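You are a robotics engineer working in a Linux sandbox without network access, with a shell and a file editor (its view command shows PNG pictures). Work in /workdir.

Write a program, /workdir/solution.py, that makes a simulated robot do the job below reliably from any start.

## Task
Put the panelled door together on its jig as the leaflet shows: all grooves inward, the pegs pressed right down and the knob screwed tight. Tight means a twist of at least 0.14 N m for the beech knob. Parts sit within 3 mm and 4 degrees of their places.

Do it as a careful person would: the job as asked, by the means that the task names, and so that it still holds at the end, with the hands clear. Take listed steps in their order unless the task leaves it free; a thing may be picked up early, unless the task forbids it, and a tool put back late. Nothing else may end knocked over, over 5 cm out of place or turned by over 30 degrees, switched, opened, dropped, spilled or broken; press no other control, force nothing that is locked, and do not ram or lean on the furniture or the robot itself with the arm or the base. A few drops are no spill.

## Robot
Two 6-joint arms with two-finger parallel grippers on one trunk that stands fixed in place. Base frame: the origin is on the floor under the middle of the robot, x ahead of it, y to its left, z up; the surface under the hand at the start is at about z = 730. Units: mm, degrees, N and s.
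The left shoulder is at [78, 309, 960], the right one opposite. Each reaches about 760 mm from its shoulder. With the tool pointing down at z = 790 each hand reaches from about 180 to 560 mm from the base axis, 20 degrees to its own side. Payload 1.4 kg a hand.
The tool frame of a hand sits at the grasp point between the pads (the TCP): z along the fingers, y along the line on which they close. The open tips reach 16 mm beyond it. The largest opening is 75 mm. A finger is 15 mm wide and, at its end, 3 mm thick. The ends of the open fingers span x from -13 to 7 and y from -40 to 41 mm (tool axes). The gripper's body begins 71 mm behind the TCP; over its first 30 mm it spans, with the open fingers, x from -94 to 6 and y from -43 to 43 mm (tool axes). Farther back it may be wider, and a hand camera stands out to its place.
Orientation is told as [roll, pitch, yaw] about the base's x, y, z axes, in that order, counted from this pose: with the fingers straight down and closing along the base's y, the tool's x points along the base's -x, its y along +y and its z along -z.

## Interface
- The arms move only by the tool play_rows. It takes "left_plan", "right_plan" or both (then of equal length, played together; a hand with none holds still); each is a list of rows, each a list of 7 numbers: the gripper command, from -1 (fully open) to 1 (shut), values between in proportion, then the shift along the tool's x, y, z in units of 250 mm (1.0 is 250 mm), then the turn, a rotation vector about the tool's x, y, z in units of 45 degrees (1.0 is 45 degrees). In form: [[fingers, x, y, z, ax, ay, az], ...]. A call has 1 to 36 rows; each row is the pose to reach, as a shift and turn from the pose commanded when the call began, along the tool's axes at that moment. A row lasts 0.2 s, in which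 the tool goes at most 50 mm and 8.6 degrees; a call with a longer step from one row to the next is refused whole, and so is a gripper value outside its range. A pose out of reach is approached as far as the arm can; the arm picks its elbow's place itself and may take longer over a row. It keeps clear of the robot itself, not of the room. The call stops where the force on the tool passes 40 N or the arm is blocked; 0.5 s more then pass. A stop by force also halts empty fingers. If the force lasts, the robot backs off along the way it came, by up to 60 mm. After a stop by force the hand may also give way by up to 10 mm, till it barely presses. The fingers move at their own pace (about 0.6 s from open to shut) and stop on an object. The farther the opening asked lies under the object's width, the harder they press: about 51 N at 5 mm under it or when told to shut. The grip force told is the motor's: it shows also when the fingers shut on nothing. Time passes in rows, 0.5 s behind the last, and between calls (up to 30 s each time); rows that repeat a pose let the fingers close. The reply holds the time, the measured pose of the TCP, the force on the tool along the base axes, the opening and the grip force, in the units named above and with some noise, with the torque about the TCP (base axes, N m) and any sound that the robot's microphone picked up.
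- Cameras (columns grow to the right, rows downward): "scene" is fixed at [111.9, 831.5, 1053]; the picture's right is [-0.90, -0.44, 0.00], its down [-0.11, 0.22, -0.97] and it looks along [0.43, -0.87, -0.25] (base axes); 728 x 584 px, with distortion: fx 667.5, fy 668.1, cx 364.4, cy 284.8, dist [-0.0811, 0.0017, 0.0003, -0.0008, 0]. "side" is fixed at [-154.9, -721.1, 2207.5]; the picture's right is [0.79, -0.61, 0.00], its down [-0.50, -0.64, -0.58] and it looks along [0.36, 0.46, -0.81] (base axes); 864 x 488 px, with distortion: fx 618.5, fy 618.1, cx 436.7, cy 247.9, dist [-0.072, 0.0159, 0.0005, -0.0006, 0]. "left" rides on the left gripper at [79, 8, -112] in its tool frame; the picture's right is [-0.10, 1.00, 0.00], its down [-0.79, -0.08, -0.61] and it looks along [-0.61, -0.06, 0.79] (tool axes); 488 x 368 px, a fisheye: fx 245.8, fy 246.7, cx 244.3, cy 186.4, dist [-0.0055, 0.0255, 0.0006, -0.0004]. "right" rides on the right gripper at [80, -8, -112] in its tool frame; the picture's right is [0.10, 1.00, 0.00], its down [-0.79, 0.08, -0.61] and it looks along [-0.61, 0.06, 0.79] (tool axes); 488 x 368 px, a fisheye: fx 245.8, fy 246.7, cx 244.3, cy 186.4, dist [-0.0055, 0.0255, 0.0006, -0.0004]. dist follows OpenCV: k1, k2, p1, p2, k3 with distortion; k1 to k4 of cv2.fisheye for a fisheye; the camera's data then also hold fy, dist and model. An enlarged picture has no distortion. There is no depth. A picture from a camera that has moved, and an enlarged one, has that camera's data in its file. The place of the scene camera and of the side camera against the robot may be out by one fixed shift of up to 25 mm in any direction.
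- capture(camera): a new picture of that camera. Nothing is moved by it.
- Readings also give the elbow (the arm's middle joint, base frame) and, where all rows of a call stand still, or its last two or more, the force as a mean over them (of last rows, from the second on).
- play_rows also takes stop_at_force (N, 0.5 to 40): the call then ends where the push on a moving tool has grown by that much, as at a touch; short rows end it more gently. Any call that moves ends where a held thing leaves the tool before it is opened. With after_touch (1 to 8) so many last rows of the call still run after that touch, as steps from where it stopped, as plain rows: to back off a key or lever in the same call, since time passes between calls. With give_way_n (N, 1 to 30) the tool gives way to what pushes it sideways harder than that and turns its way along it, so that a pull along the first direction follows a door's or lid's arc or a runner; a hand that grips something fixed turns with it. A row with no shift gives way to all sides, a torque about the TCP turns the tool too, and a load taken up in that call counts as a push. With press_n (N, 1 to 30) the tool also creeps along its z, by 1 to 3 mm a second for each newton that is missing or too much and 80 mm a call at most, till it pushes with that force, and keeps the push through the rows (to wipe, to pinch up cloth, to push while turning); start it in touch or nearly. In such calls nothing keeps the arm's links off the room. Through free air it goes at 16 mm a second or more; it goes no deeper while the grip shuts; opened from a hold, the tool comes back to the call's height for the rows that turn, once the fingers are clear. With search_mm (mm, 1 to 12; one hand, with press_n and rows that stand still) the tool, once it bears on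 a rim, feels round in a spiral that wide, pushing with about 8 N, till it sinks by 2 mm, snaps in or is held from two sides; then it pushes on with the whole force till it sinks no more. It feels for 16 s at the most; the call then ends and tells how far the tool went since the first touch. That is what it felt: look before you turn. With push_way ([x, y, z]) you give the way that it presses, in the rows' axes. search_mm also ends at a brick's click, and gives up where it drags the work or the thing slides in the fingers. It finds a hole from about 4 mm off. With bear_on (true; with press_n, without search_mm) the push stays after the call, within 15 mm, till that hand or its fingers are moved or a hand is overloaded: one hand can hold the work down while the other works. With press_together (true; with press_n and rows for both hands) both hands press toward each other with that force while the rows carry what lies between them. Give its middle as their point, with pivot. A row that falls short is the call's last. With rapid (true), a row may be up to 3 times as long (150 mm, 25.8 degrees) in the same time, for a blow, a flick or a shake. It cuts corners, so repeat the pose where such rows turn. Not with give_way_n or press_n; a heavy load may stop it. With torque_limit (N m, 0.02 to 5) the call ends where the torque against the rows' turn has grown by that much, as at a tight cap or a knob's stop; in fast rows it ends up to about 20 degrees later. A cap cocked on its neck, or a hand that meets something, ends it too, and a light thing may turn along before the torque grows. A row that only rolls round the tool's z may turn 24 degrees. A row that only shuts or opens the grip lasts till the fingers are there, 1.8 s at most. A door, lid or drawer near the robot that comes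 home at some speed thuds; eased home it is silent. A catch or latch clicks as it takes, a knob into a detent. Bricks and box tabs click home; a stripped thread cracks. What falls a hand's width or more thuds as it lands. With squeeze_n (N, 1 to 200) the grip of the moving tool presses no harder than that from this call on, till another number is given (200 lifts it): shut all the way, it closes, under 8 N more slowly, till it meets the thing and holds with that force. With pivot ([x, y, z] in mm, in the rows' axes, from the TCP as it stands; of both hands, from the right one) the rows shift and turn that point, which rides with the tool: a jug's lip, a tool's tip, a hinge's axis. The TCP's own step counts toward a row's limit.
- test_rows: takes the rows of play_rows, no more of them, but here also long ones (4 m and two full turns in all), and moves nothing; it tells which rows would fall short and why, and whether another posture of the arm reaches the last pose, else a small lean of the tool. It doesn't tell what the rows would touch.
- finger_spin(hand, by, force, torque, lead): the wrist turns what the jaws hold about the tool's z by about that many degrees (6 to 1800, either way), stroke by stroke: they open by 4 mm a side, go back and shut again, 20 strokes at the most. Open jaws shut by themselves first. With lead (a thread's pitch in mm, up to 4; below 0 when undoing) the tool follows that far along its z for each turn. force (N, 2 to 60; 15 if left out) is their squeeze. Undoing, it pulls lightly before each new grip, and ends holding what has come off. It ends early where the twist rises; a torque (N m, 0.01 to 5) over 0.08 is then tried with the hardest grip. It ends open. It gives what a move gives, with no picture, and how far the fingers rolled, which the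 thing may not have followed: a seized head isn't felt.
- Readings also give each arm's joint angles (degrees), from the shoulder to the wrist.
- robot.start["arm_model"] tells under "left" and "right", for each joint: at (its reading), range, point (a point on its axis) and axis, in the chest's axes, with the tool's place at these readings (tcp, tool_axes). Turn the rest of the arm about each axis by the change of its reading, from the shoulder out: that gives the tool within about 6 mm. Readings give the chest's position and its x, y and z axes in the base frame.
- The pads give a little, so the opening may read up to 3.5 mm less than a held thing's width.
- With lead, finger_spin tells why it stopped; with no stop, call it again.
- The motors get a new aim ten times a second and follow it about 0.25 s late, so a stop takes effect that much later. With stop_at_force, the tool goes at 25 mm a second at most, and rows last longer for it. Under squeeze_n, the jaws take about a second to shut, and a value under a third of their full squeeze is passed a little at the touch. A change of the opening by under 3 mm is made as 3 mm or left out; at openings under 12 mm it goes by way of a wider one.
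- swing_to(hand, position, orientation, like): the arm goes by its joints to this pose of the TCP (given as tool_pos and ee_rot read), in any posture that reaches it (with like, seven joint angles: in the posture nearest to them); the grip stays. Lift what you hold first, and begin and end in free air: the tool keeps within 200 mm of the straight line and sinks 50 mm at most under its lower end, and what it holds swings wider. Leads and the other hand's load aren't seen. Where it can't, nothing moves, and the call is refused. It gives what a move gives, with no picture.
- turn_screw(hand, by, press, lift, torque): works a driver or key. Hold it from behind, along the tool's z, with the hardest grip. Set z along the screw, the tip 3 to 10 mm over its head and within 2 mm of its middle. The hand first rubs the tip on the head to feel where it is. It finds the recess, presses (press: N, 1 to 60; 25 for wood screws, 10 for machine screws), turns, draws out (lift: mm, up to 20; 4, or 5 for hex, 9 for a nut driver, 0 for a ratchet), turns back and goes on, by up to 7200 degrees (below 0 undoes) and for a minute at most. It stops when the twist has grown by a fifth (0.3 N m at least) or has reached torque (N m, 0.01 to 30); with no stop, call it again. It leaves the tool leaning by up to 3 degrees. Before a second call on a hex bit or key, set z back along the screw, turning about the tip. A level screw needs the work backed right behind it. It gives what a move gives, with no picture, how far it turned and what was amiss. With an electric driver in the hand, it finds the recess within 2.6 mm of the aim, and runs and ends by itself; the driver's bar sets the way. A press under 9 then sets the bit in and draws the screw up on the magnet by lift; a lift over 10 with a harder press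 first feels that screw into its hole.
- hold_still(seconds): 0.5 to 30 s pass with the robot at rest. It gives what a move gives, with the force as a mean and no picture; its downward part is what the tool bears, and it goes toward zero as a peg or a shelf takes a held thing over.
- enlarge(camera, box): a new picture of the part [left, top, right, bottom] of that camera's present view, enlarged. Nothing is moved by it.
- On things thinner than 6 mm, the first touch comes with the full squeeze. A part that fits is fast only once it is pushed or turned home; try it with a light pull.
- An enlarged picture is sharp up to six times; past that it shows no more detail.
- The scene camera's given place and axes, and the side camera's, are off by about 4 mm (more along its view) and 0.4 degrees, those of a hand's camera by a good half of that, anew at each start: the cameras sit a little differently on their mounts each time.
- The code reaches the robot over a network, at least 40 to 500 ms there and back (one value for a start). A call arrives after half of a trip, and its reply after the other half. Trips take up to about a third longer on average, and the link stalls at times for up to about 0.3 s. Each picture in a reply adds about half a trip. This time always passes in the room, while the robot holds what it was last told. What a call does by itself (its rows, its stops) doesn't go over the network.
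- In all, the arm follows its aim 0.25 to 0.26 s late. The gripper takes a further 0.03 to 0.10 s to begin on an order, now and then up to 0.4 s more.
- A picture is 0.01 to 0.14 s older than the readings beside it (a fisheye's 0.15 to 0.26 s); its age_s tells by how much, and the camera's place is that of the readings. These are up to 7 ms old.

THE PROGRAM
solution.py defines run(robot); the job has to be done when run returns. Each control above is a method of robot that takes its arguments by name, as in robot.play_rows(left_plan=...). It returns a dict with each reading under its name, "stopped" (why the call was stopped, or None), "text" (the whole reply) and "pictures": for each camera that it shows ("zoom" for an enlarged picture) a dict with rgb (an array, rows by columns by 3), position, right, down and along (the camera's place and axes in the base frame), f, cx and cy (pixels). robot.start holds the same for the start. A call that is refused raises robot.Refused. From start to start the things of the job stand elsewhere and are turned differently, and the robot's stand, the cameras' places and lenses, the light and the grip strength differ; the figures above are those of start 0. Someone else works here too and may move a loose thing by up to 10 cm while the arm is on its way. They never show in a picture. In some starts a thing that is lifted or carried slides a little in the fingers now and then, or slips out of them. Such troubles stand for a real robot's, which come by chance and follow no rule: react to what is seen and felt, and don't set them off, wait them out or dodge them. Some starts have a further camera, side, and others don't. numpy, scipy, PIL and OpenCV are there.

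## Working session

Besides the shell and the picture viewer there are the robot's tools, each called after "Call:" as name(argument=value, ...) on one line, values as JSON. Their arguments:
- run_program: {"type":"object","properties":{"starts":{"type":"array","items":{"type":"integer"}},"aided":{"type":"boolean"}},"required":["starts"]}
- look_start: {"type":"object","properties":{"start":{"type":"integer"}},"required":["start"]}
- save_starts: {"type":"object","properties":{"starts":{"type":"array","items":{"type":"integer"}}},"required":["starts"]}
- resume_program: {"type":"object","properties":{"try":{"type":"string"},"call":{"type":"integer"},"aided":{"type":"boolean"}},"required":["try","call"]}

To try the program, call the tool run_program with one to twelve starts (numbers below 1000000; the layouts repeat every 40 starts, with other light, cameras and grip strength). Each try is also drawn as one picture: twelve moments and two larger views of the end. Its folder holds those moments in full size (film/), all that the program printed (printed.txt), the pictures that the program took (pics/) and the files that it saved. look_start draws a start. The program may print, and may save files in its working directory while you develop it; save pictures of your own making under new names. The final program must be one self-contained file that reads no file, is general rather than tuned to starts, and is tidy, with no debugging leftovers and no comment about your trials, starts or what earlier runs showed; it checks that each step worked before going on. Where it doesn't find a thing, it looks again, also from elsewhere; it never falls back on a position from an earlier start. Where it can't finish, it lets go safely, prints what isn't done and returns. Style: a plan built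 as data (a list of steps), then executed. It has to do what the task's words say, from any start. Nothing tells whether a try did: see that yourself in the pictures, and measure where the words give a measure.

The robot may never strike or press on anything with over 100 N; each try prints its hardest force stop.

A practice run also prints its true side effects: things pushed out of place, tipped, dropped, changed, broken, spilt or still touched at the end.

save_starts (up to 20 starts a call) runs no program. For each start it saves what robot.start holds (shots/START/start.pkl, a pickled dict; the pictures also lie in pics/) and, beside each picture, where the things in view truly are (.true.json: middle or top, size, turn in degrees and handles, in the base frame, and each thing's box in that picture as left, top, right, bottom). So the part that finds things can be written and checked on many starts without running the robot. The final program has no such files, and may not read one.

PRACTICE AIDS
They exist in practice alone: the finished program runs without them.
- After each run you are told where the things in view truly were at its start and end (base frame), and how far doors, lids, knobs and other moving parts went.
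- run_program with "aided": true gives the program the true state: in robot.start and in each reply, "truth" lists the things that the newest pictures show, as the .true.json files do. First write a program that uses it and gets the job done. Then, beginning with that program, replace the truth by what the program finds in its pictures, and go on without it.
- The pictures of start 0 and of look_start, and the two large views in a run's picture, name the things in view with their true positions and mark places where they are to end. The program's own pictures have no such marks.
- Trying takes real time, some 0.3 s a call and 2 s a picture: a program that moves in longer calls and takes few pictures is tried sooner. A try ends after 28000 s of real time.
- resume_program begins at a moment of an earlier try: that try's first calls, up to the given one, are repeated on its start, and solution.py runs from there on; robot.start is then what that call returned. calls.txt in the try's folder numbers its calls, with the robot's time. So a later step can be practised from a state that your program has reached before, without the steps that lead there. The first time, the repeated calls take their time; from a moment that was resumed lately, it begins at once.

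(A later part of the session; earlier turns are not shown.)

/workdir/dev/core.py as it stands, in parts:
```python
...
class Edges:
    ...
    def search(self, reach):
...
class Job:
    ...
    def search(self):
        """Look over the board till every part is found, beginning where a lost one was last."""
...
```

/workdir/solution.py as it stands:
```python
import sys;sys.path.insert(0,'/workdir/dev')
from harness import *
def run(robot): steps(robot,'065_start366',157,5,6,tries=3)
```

View /tmp/v.png

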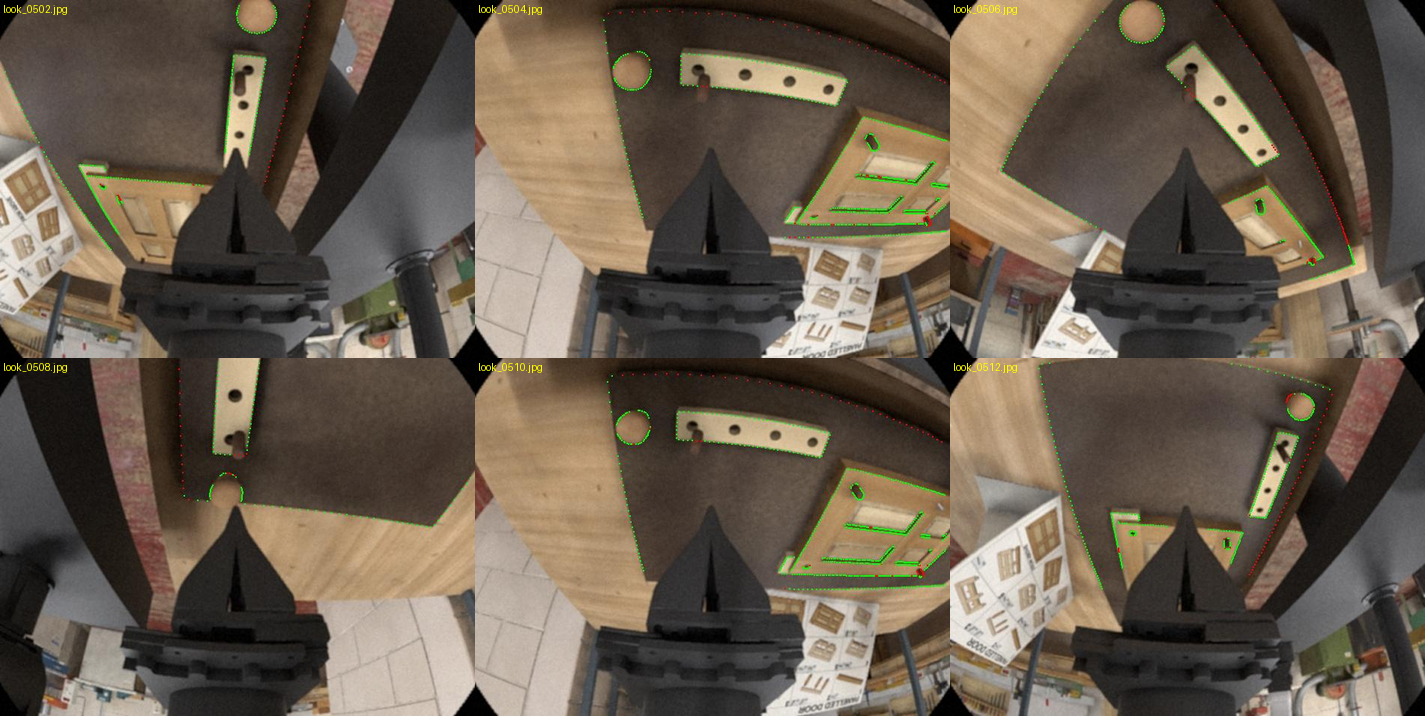

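```bash
cd /workdir; ls runs | sed 's/_.*//' | uniq -c | awk '$1>=5{printf "%s:%s ",$2,$1}'; echo; for b in $(ls runs | sed 's/_.*//' | uniq -c | awk '$1>=5{print $2}'); do cat runs/${b}_*/printed.txt; done | grep -o 'the [a-z ]* slipped out' | sort | uniq -c; for b in 054 055 059 065; do cat runs/${b}_*/printed.txt; done | grep 'Trying again' | sed 's/^\[[^]]*\] //; s/^[^:]*: //' | sort | uniq -c | sort -rn | head -30; grep -l 'the knob slipped' runs/*/printed.txt
```

```text
041:12 044:12 045:12 046:12 054:12 055:12 059:12 065:12 
      9 the end rail slipped out
      1 the knob slipped out
      7 the knob stile slipped out
      4 the long muntin slipped out
     13 the long panel slipped out
      5 the middle rail slipped out
      6 the peg slipped out
      2 the short muntin slipped out
      7 the short panel slipped out
      8 the long panel slipped out of the fingers. Trying again.
      7 no hand can take the short panel to its place. Trying again.
      7 no hand can take the end rail to its place. Trying again.
      6 not found: knob stile. Trying again.
      5 the peg slipped out of the fingers. Trying again.
      5 the knob stile slipped out of the fingers. Trying again.
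      5 the end rail slipped out of the fingers. Trying again.
      5 not found: middle rail, end rail, end rail, long muntin. Trying again.
      3 the long muntin slipped out of the fingers. Trying again.
      2 the short panel slipped out of the fingers. Trying again.
      2 the short muntin slipped out of the fingers. Trying again.
      2 the peg was not found. Trying again.
      2 the middle rail slipped out of the fingers. Trying again.
      2 the knob stile sticks. Trying again.
      2 not found: middle rail, end rail, long muntin. Trying again.
      1 the left arm finds no clear way. Trying again.
      1 the knob slipped out of the fingers. Trying again.
      1 the jig was not found. Trying again.
runs/055_start324/printed.txt
```

```bash
cd /workdir; cat dev/src/4_filter.py
```

```text
# ------------------------------------------------------------------ what is known of the world

LYING, PILED = (1, 1, 0, 0, 0, 1), (1, 1, 0.5, 1, 0.5, 1)    # how a thing can move that lies flat, or on other things
BASE_ERRORS = (15, 15, 3, 0.05, 0.05, 1.5)    # of the first guess at the board, in mm and degrees
JOINT_TYPICAL = np.array([10, 30, 85, 65, 90, 0], float)
# Spread of each joint's error in degrees: offset, gain, sag, slow drift and play.
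JOINT_ERRORS = np.array([[2.2] * 6, [0.5] * 6, [0, 0.6, 0.6, 0.6, 0.3, 0], [0.12] * 6, [0.04, 0.04, 0.04, 0.08, 0.08, 0.1]])


def point_rows(twists, point):
    """How a point moves with each of these twists about the origin."""
    return twists[:3] + np.cross(twists[3:].T, point).T


def either_way(shape, poses):
    """These poses, and the same turned end for end if that makes a difference."""
    return [T @ flat(0, 0, turn) for T in poses for turn in range(0, shape.period, 180)]


def piled(T):
    return abs(T[2, 3]) > 2.5 or T[2, 2] < 0.999


class Frame:
    """A pose that the filter estimates."""

    def __init__(self, T):
        self.T, self.index = T, None

    def pose(self):
        return self.T

    def shift(self, d):
        self.T = self.T @ pose(d[:3], d[3:])


class Thing(Frame):
    """A part or a fixture. While a hand holds it, T is its pose in that hand's tool frame."""

    def __init__(self, kind, T):
        super().__init__(T)
        self.kind = kind
        self.hand = self.goal = None
        self.fixed = self.lost = False
        self.trail = []    # the poses from which it may have fallen
        self.misses = []    # the arm and the tilt of each grasp that missed it

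    @property
    def shape(self):
        return SHAPES[self.kind]

    def kinds(self):
        """As what it may show: after a fall, also on its side."""
        return [kind for kind in SHAPES if kind.endswith(self.kind.removeprefix("fallen "))] if self.trail else [self.kind]

    def tumbled(self):
        """Whether it is a peg or the knob that is lost and may have fallen over."""
        return self.lost and self.shape.round and bool(self.trail)

    def pose(self):
        return self.T if self.hand is None else self.hand.pose() @ self.T

    def jacobian(self, size):
        A = np.zeros((6, size)) if self.hand is None else self.hand.jacobian(size)
        A[:, self.index] += adjoint(self.pose())
        return A


class ArmModel:
    """Where an arm's tool and camera truly are, given its joint readings."""

    def __init__(self, world, side, tool, camera):
        self.world, self.side = world, side
        self.shoulder = pose((60, 300 * side, 960))
        self.root = world.add(Frame(self.shoulder), [8] * 3 + [0.15] * 3)
        self.mount = world.add(Frame(inv(tool) @ camera), [2.0] * 3 + [0.25] * 3)
        self.errors, self.index = np.zeros_like(JOINT_ERRORS), None
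        world.add(self, JOINT_ERRORS.ravel())
        self.q, self.gap, self.tool = inverse(side, moved(TOOL_DOWN, 400, 300 * side, 850)), 75.0, None
        rows = point_rows(self.jacobian(len(world.P)), self.pose()[:3, 3])
        rows[:, world.base.index] = 0
        world.measure(rows, np.zeros(3), 2.5)    # mid-reach the fingertips are near their readings, whatever the angles' errors
        self.q, self.tool = inverse(side, tool), None

    def shift(self, d):
        self.errors = self.errors + d.reshape(-1, 6)
        self.tool = None

    def basis(self, q):
        T, points, axes = chain(self.side, q)
        lever = np.cross(apply(T, (-44, 0, -110)) - points, (0, 0, -1))
        sag = (lever * axes).sum(1) / 300 - (0, 1.2, 0.8, 0, 0, 0)
        return np.array([np.ones(6), (q - JOINT_TYPICAL) / 100, sag, np.ones(6), np.ones(6)])

    def stand(self):
        return self.world.base.T @ self.root.T @ inv(self.shoulder)

    def joint_errors(self, q):
        return (self.errors * self.basis(q)).sum(0)

    def pose_at(self, q):
        return self.stand() @ forward(self.side, q + self.joint_errors(q))

    def pose(self):
        if self.tool is None:
            self.tool = self.pose_at(self.q)
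        return self.tool

    def camera(self):
        return self.pose() @ self.mount.T

    def joints_for(self, T):
        """The joint readings at which the tool is truly at T, or None."""
        q = inverse(self.side, inv(self.stand()) @ T)
        return None if q is None else q - self.joint_errors(q - self.errors[0])

    def jacobian(self, size):
        A, stand, basis = np.zeros((6, size)), self.stand(), self.basis(self.q)
        _, points, axes = chain(self.side, self.q + (self.errors * basis).sum(0))
        axes = axes @ stand[:3, :3].T * RAD
        twists = np.c_[np.cross(apply(stand, points), axes), axes].T
        A[:, self.index] = np.tile(twists, len(basis)) * basis.ravel()
        A[:, self.world.base.index] = adjoint(self.world.base.T)
        A[:, self.root.index] = adjoint(self.world.base.T @ self.root.T)
        return A

    def camera_jacobian(self, size):
        A = self.jacobian(size)
        A[:, self.mount.index] += adjoint(self.camera())
        return A

    def set_reading(self, tool):
        q = inverse(self.side, tool)
        if q is not None:
            travel = np.abs(q - self.q).sum()
            for row, length in ((3, 80.0), (4, 1.0)):
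                keep = math.exp(-travel / length)
                self.errors[row] *= keep
                self.world.blur(self.index[6 * row:6 * row + 6], JOINT_ERRORS[row] * math.sqrt(1 - keep ** 2), keep)
            self.q, self.tool = q, None


class World:
    """A Kalman filter over the robot's stand, the arms' errors and the poses of all things."""

    def __init__(self):
        self.blocks, self.things, self.P = [], [], np.zeros((0, 0))
        self.random, self.heard = np.random.default_rng(0), ""
        self.base = self.add(Frame(np.eye(4)), BASE_ERRORS)
        self.board, self.jig = self.add_thing("board", np.eye(4), 0), self.add_thing("jig", np.eye(4), 0)
        self.board.fixed = self.jig.fixed = True
        self.base.shape = SHAPES["pedestal's cover"]

    def add(self, item, sigma):
        size, sigma = len(self.P), np.asarray(sigma, float)
        item.index = np.arange(size, size + len(sigma))
        self.P = np.pad(self.P, (0, len(sigma)))
        self.P[item.index, item.index] = sigma ** 2
        self.blocks.append(item)
        return item

    def add_thing(self, kind, T, sigma):
        self.things.append(self.add(Thing(kind, T), np.multiply(sigma, LYING)))
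        return self.things[-1]

    def blur(self, index, sigma, keep=1.0):
        """Add uncertainty: a sigma for each of these states, or a matrix whose columns are ways in which they change together."""
        ways = sigma if np.ndim(sigma) == 2 else np.diag(sigma)
        self.P[index] *= keep
        self.P[:, index] *= keep
        self.P[np.ix_(index, index)] += ways @ ways.T

    def put(self, thing, T, sigma, hand=None):
        """Start a thing's estimate afresh at T."""
        thing.hand, thing.lost, thing.trail = hand, False, []
        thing.T = T if hand is None else inv(hand.pose()) @ T
        self.blur(thing.index, sigma, 0.0)

    def found_at(self, thing, T, mm=1.5):
        self.put(thing, T, np.multiply(mm, PILED if piled(T) else LYING))

    def found_as(self, thing, trial):
        thing.kind = trial.kind
        self.found_at(thing, trial.T, 2)

    def let_fall(self, thing, since):
        """A held thing has left the fingers on its way from since: it lies about there if it was down already, else it is lost."""
        T = thing.pose()
        way = np.linalg.norm(T[:2, 3] - since[:2, 3])
        trail = [T] + blend(T, since, 1 + int(way / 11))[:11]
        self.put(thing, flat(*trail[len(trail) // 2][:2, 3], yaw_of(T)), np.multiply(4, LYING))
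        if max(T[2, 3], since[2, 3]) > 5 or thing.shape.round or thing.shape.fallen:
            thing.lost, thing.trail = True, trail

    def attach(self, thing, hand, turn):
        """From now on the thing rides with this hand; its frame is turned by turn, which leaves its looks the same."""
        size, T = len(self.P), thing.pose() @ turn
        F = np.eye(size)
        F[thing.index] = np.linalg.solve(adjoint(T), thing.jacobian(size) - hand.jacobian(size))
        thing.hand, thing.T, self.P = hand, inv(hand.pose()) @ T, F @ self.P @ F.T

    def disturb(self, thing, mm):
        """A lying thing may have been pushed by about this much. Pushes that nobody saw don't add up without end."""
        scale = np.multiply((1, 1, 0, 0, 0, min(100 / thing.shape.length, 2)), LYING)
        left = ((1 + 1.2 * mm) * scale) ** 2 - self.P[thing.index, thing.index]
        self.blur(thing.index, np.sqrt(left.clip(0, (mm * scale) ** 2)))

    def shift(self, d):
        for item in self.blocks:
            item.shift(d[item.index])

    def measure(self, rows, misses, sigma):
        gain = self.P @ rows.T @ np.linalg.inv(rows @ self.P @ rows.T + sigma ** 2 * np.eye(len(rows)))
        self.shift(gain @ misses)
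        self.P = self.P - gain @ rows @ self.P

    def rests_at(self, thing, z):
        """Take in that the thing's bottom was felt to be at this height."""
        place = thing.pose()[:3, 3]
        self.measure(point_rows(thing.jacobian(len(self.P)), place)[2:], [z - place[2]], 0.3)

    def known(self):
        return [thing for thing in self.things if not thing.lost]

    def solids(self, *but):
        """Shape and pose of all that is known to lie about."""
        return [(t.shape, t.T) for t in self.known() if t.hand is None and t not in but]

    def align(self, edges, A, P):
        """Search widely for the twist A x that lays these edges on the picture; give x and what is left of P."""
        lever = np.array([1, 1, 1, 200, 200, 200])[:, None]
        variance, axes = np.linalg.eigh((lever * A) @ P @ (lever * A).T)
        change = P @ (lever * A).T @ axes / np.sqrt(variance.clip(1e-6))    # of x, for one sigma along each axis
        lines = [e.linearise() for e in edges]
        J = np.concatenate([line[1] for line in lines]) @ A @ change
        width = np.percentile(np.linalg.norm(J, axis=1), 80)
        if width < 0.7:
            return np.zeros(len(P)), P
        reach = round(min(3.5 * width + 2, 45))
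        rise = np.concatenate([e.view.edge_profiles(line[0], e.normals, reach, e.walnut)[1] for e, line in zip(edges, lines)])
        rise = (rise / max(np.percentile(rise.max(1), 60), 5)).clip(0, 1) ** 2
        keep = self.random.permutation(len(J))[:350]
        J, rise, best = J[keep], rise[keep], np.zeros((1, 6))
        for jitter in (1.1, 0.5, 0.25, 0.12, 0.06, 0.03):
            blur = max(0.4 * jitter * width, 0.6)
            wide = cv2.dilate(rise, np.ones((1, 2 * int(2 * blur) + 1), np.uint8))
            wide = np.pad(cv2.GaussianBlur(wide, (0, 1), 2 * blur), ((0, 0), (1, 1)))
            trials = np.r_[best, best[np.arange(1500) % len(best)] + jitter * self.random.normal(size=(1500, 6))]
            column = (2 * (trials @ J.T + reach) + 1.5).clip(0, wide.shape[1] - 1).astype(int)
            score = wide[np.arange(len(J)), column].sum(1) * 40 / (len(J) + 20) - 0.25 * (trials ** 2).sum(1)
            best = trials[np.argsort(-score)[:40]]
        return change @ best[0], P - change @ change.T

    def normal_equations(self, arm, edges, scale):
        """Information and gradient of the robust edge fit."""
        size = len(self.P)
        eye, H, b = arm.camera_jacobian(size), np.zeros((size, size)), np.zeros(size)
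        for e in edges:
            px, J, per_mm = e.linearise()
            miss = (px * e.normals).sum(1) - e.found
            noise = np.hypot(0.3, 0.25 * per_mm) * np.where(e.sharp, 1, 2.5)
            weight = (e.strength / e.view.contrast).clip(0, 1) ** 2 / (1 + (miss / (scale * noise)) ** 2) ** 2
            weight /= noise ** 2 * (2 + len(miss) / 25)
            A = e.body.jacobian(size) - eye
            H += A.T @ (J.T @ (J * weight[:, None])) @ A
            b += A.T @ (J.T @ (weight * miss))
        return H, b

    def fit(self, arm, views, offset=(0, 0)):
        """Take in one look of an arm's camera. The search starts offset by so many mm. Gives each thing's agreement."""
        size, things, wide = len(self.P), self.known(), views[0]
        for view in views:
            view.free[:] = 1
            view.hide_gripper(arm.mount.T, arm.gap)

        def gather(view):
            fingers = finger_edges(view, things, arm) if arm.gap > 74 else []
            return expected_edges(view, things + [self.base], things), fingers

        def advance(step):
            self.shift(step)
            total[:] += step
            for view in views:
                view.camera = arm.camera()

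        total, P = np.zeros(size), self.P
        A = arm.camera_jacobian(size)[:2]
        advance(P @ A.T @ np.linalg.solve(A @ P @ A.T, offset))
        edges, fingers = gather(wide)
        groups = [([e for e in edges if e.body.hand is None], self.board)] + [([e], e.body) for e in fingers + edges]
        for group, body in groups:
            if sum(len(e.points) for e in group) >= 8:
                step, P = self.align(group, body.jacobian(size) - arm.camera_jacobian(size), P)
                advance(step)
        H = np.zeros((size, size))
        for used, reach, scales in ((views[:1], 4, (6, 4, 3)), (views, 3, (4, 3, 2.5)), (views, 2, (2.5, 2.5))):
            edges = [e for view in used for e in sum(gather(view), [])]
            for e in edges:
                e.search(round(max(reach, 0.6 * reach * e.view.f[0] / wide.f[0])))
            for view in used:
                view.contrast = max(6, 0.5 * np.percentile(np.concatenate([[0]] + [e.strength for e in edges if e.view is view]), 70))
            for scale in scales:
                H, b = self.normal_equations(arm, edges, scale)
                advance(self.P @ np.linalg.solve(np.eye(size) + H @ self.P, H @ total - b) - total)
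        P = self.P @ np.linalg.inv(np.eye(size) + H @ self.P)
        self.P = (P + P.T) / 2
        return {thing: Agreement([e for e in edges if e.body is thing]) for thing in self.things}

    def first_fit(self, arm, views):
        """Fit an arm's first look, searching from several offsets. Tells whether the jig was recognised."""
        before, results = self.save(), []
        for offset in itertools.product((0, -30, 30), (0, -40, 40)):
            fits = self.fit(arm, views, offset)
            results.append((sum(fit.hits - 0.5 * fit.count for fit in fits.values()), fits[self.jig], fits[self.board], self.save()))
            self.restore(before)
        _, jig, board, after = max(results, key=lambda r: r[0])
        found = jig.count > 30 and jig.share > 0.83 and jig.worst > 0.3 and board.hits > 35
        if found:
            self.restore(after)
        return found

    def fit_widely(self, arm, views):
        """Fit a look. Where much of it disagrees, the arm may be farther off its readings than was thought."""
        def score(fits):
            return np.array([sum(fit.score for t, fit in fits.items() if t.hand is None and t.fixed >= fixed) for fixed in (0, 1)])

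        before = self.save()
        fits = self.fit(arm, views)
        hits, count = np.sum([(fit.hits, fit.count) for t, fit in fits.items() if t.hand is None and t is not self.board], 0)
        if count - hits > 12 + 0.08 * count:
            after = self.save()
            self.restore(before)
            self.blur(arm.index[18:24], [0.8] * 6)
            wider = self.fit(arm, views)
            if (score(wider) - score(fits) > (15 + 0.06 * count, -5)).all():
                return wider
            self.restore(after)
        return fits

    def take_in(self, arm, views):
        """Fit a look; things that don't fit where they were get a wider search, or are given up as lost."""
        before = self.save()
        fits = self.fit_widely(arm, views)
        doubtful = [t for t, fit in fits.items() if fit.poor and not t.fixed and t.hand is None and t.kind != "peg"]
        if doubtful:
            found = {t: self.settle(t, views, t.T, piled(t.T)) for t in doubtful}
            self.restore(before)
            for thing, (fit, T) in found.items():
                if fit.good and fit.hits > fits[thing].hits:
                    self.found_at(thing, T)
                elif fits[thing].share < 0.3 and fits[thing].count > 40:
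                    thing.lost = True
            fits = self.fit_widely(arm, views)
        return fits

    def save(self):
        return self.P.copy(), [dict(vars(item)) for item in self.blocks]

    def restore(self, saved):
        self.P = saved[0].copy()
        for item, fields in zip(self.blocks, saved[1]):
            vars(item).update(fields)

    def settle(self, thing, views, T, on_top=False):
        """Try a thing near pose T, maybe on top of others, in views whose cameras are known; gives the agreement and the pose."""
        trial = Thing(thing.kind, T)
        things = [t for t in self.known() if t is not thing] + [trial]
        for spread in (5, 2.5, 1) if on_top else (4, 1):
            if on_top:
                trial.T = resting(trial.shape, trial.T, self.solids(thing))
            edges = [e for view in views for e in expected_edges(view, things + [self.base], [trial])]
            if edges:
                sigma = np.multiply((spread, spread, 2, 2, 2, spread * 100 / max(trial.shape.length, 100)), PILED if piled(trial.T) else LYING)
                trial.shift(self.align(edges, adjoint(trial.T), np.diag(sigma ** 2))[0])
        for e in edges:
            e.search(3)
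        return Agreement(edges), trial.T

    def try_out(self, guesses, views, on_top):
        """Settle guesses, each a kind and a pose. Gives the agreement and a trial thing for those that fit."""
        results = [(kind, *self.settle(Thing(kind, T), views, T, on_top)) for kind, T in guesses]
        return [(fit, Thing(kind, T)) for kind, fit, T in results if fit.good]

    def check_ends(self, thing, views):
        """Turn a lying thing end for end if it fits these views better so."""
        (same, _), (turned, T) = (self.settle(thing, views, thing.T @ flat(0, 0, turn), piled(thing.T)) for turn in (0, 180))
        if turned.good and turned.score > same.score + 15 and turned.share > same.share:
            self.found_at(thing, T)

    def agreement(self, views, *wanted):
        """How well these things, as they are believed to be, agree with the views."""
        things = self.known() + [thing for thing in wanted if thing not in self.things]
        edges = [e for view in views for e in expected_edges(view, things + [self.base], wanted)]
        for e in edges:
            e.search(round(3 * e.view.f[0] / views[0].f[0]))
        return Agreement(edges)

    def find_board(self, views):
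        """A first guess at the board: a dark rectangle on the light table."""
        grid, self.base.T = level_grid((160, 800), (-650, 650), 750, 5), np.eye(4)
        _, T = best_match(plan_map(views, grid, [self.base]), grid, 480, range(-20, 21, 2), board_zones)
        self.base.T = inv(moved(T, z=750))
        self.blur(self.base.index, BASE_ERRORS, 0.0)
        self.shift(np.zeros(len(self.P)))    # the arms' poses follow

    def find_lost(self, views, thorough):
        """Search these views for the things that are lost, the largest first.

        A thing has to show all its sides. A thorough search asks for less, and also tries it on top of others.
        """
        grid = level_grid((-200, 200), (-430, 430), 15, 2)
        image = plan_map(views, grid, [self.base], footprint(self.board.shape, flat(0, 0), grid, -6))
        for thing in 2 * sorted(self.things, key=lambda t: (t.lost, -t.shape.length * t.shape.width)):
            if thing.lost:
                guesses = [(kind, T) for kind in thing.kinds() for T in either_way(SHAPES[kind], likely_places(SHAPES[kind], image, grid))]
                results = [r for on_top in {False, bool(thing.trail)} for r in self.try_out(guesses, views, on_top)]
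                results = [(fit, trial) for fit, trial in results if fit.sides > 2 + (thing.shape.length < 300)]
                if results:
                    self.found_as(thing, max(results, key=lambda r: r[0].share - 0.05 * r[1].shape.fallen)[1])
                elif thorough:
                    self.find_awkward(thing, views, guesses)
                    thorough = False
            if not thing.lost and thing is not self.board and thing.hand is None:
                image[footprint(thing.shape, thing.T, grid, 3)] = -0.3

    def find_turned(self, thing, views):
        """Look for a peg or the knob that was let fall: in a hole, or standing or on its side on the board or the door.

        It is found once it shows plainly in two views. Tells whether it shows in the last one, and thing.T then tells where.
        """
        name, solids = thing.kind.split()[-1], self.solids(self.board)
        holes = [flat(x, y, 0, 2) for x, y in PEG_RACK] + [moved(thing.goal, z=z) for z in (4, 12) if thing.goal is not None]
        trials = [(Thing(name, T), 0.4) for T in holes if name == "peg"]
        for kind, ground in itertools.product(thing.kinds(), (0, 20)):
            shape = SHAPES[kind]
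            grid = level_grid((-200, 200), (-430, 430), ground + shape.height / 2, 2)
            image = plan_map(views[-1:], grid, [self.base], footprint(self.board.shape, flat(0, 0), grid, -2), name == "peg")
            for other, U in solids:
                image[footprint(other, U, grid, 3) & (other.tone == shape.tone)] = -0.3
            for T, on_top in itertools.product(likely_places(shape, image, grid), {True, ground > 0}):
                _, T = self.settle(Thing(kind, T), views, T, on_top)
                free = min(distances(other, U, apply(T, [(0, 0, 5)]))[0] for other, U in solids) > 3
                if free and T[2, 3] > -3 and (shape.fallen or tilt_of(T) < 10):
                    trials.append((Thing(kind, T), 0.75))

        def score(trial, part, view):
            """Nothing unless that part of its outline is in sight and agrees."""
            fit, outline = self.agreement([view], trial), round_outline(trial.shape, apply(inv(trial.T), view.camera[:3, 3]))[0]
            return max(fit.score, 0) * (fit.good and fit.count > part * len(outline))

        results = [([score(trial, part, view) for view in views], trial) for trial, part in trials
                   if all(math.dist(trial.T[:2, 3], U[:2, 3]) > 9 for other, U in solids if other.round)]
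        scores, trial = max(results, key=lambda r: (r[0][-1] > 0, min(r[0]) > 0, sum(r[0])), default=([0], None))
        if len(scores) > 1 and min(scores) > 0:
            self.found_as(thing, trial)
        elif scores[-1] > 0:
            thing.T = trial.T
        return scores[-1] > 0

    def find_awkward(self, thing, views, guesses):
        """Look for a thing that lies against others, on them or over the board's edge: with it the pictures make more sense."""
        raised = guesses + [(thing.kind, T) for T in thing.trail]
        for kind in thing.kinds():
            raised += [(kind, T) for T in either_way(SHAPES[kind], outlined_places(SHAPES[kind], views, self.known(), [self.base]))]
        results = self.try_out(guesses, views, False) + self.try_out(raised, views, True)
        results = sorted((r for r in results if r[0].sides > 1), key=lambda r: -r[0].score)[:5]
        without = self.agreement(views, *self.known()).score
        gains = [(self.agreement(views, *self.known(), trial).score - without, trial) for _, trial in results]
        gain, trial = max(gains, key=lambda r: r[0], default=(0, None))
        if gain > 20 * len(views):
            self.found_as(thing, trial)


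class Agreement:
    """How well a thing's expected edges were found: in all, and on the worst of the sides in sight."""

    def __init__(self, edges):
        hits, side = [np.zeros(0, bool)], [np.zeros(0, int)]
        for e in edges:
            px, J, per_mm = e.linearise()
            near = np.abs((px * e.normals).sum(1) - e.found) < np.where(e.sharp, 0.5, 2.0) + 0.7 * per_mm
            x, y = (J[:, :3] @ e.body.pose()[:3, :2]).T
            hits.append(near & (e.strength > 0.35 * e.view.contrast))
            side.append(np.where(np.abs(x) > np.abs(y), x > 0, 2 + (y > 0)))
        hits, side = np.concatenate(hits), np.concatenate(side)
        shares = [hits[side == k].mean() for k in range(4) if (side == k).sum() >= 5]
        self.count, self.hits, self.sides = len(hits), hits.sum(), len(shares)
        self.share, self.score = self.hits / max(self.count, 1), self.hits - 1.5 * (self.count - self.hits)
        self.worst = min(shares, default=self.share)
        self.good = self.count >= 15 and self.share > 0.7 and self.worst > (0.35 if self.share < 0.85 else 0.2)
        self.poor = self.count >= 25 and (self.share < 0.6 or self.worst < 0.2)
```

```bash
cd /workdir; printf "import sys;sys.path.insert(0,'/workdir/dev')\nfrom harness import *\ndef run(robot): steps(robot,tries=8)\n" > solution.py; df -h /workdir | tail -1; cat > dev/judge.py <<'E'
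"""Usage: judge.py BATCH  - lists troubles of each run of a batch."""
import sys,glob,re
for d in sorted(glob.glob(f'/workdir/runs/{sys.argv[1]}_*')):
    s=open(d+'/printed.txt').read()
    print(d.split('/')[-1],'|',' ; '.join(re.sub(r'^\[[^]]*\] ','',l)[:70] for l in s.split('\n') if re.search('again|TROUBLE|Stopped|not clear|Error',l)))
E
```

```text
/dev/vda        252G  9.1G   73G  12% /
```

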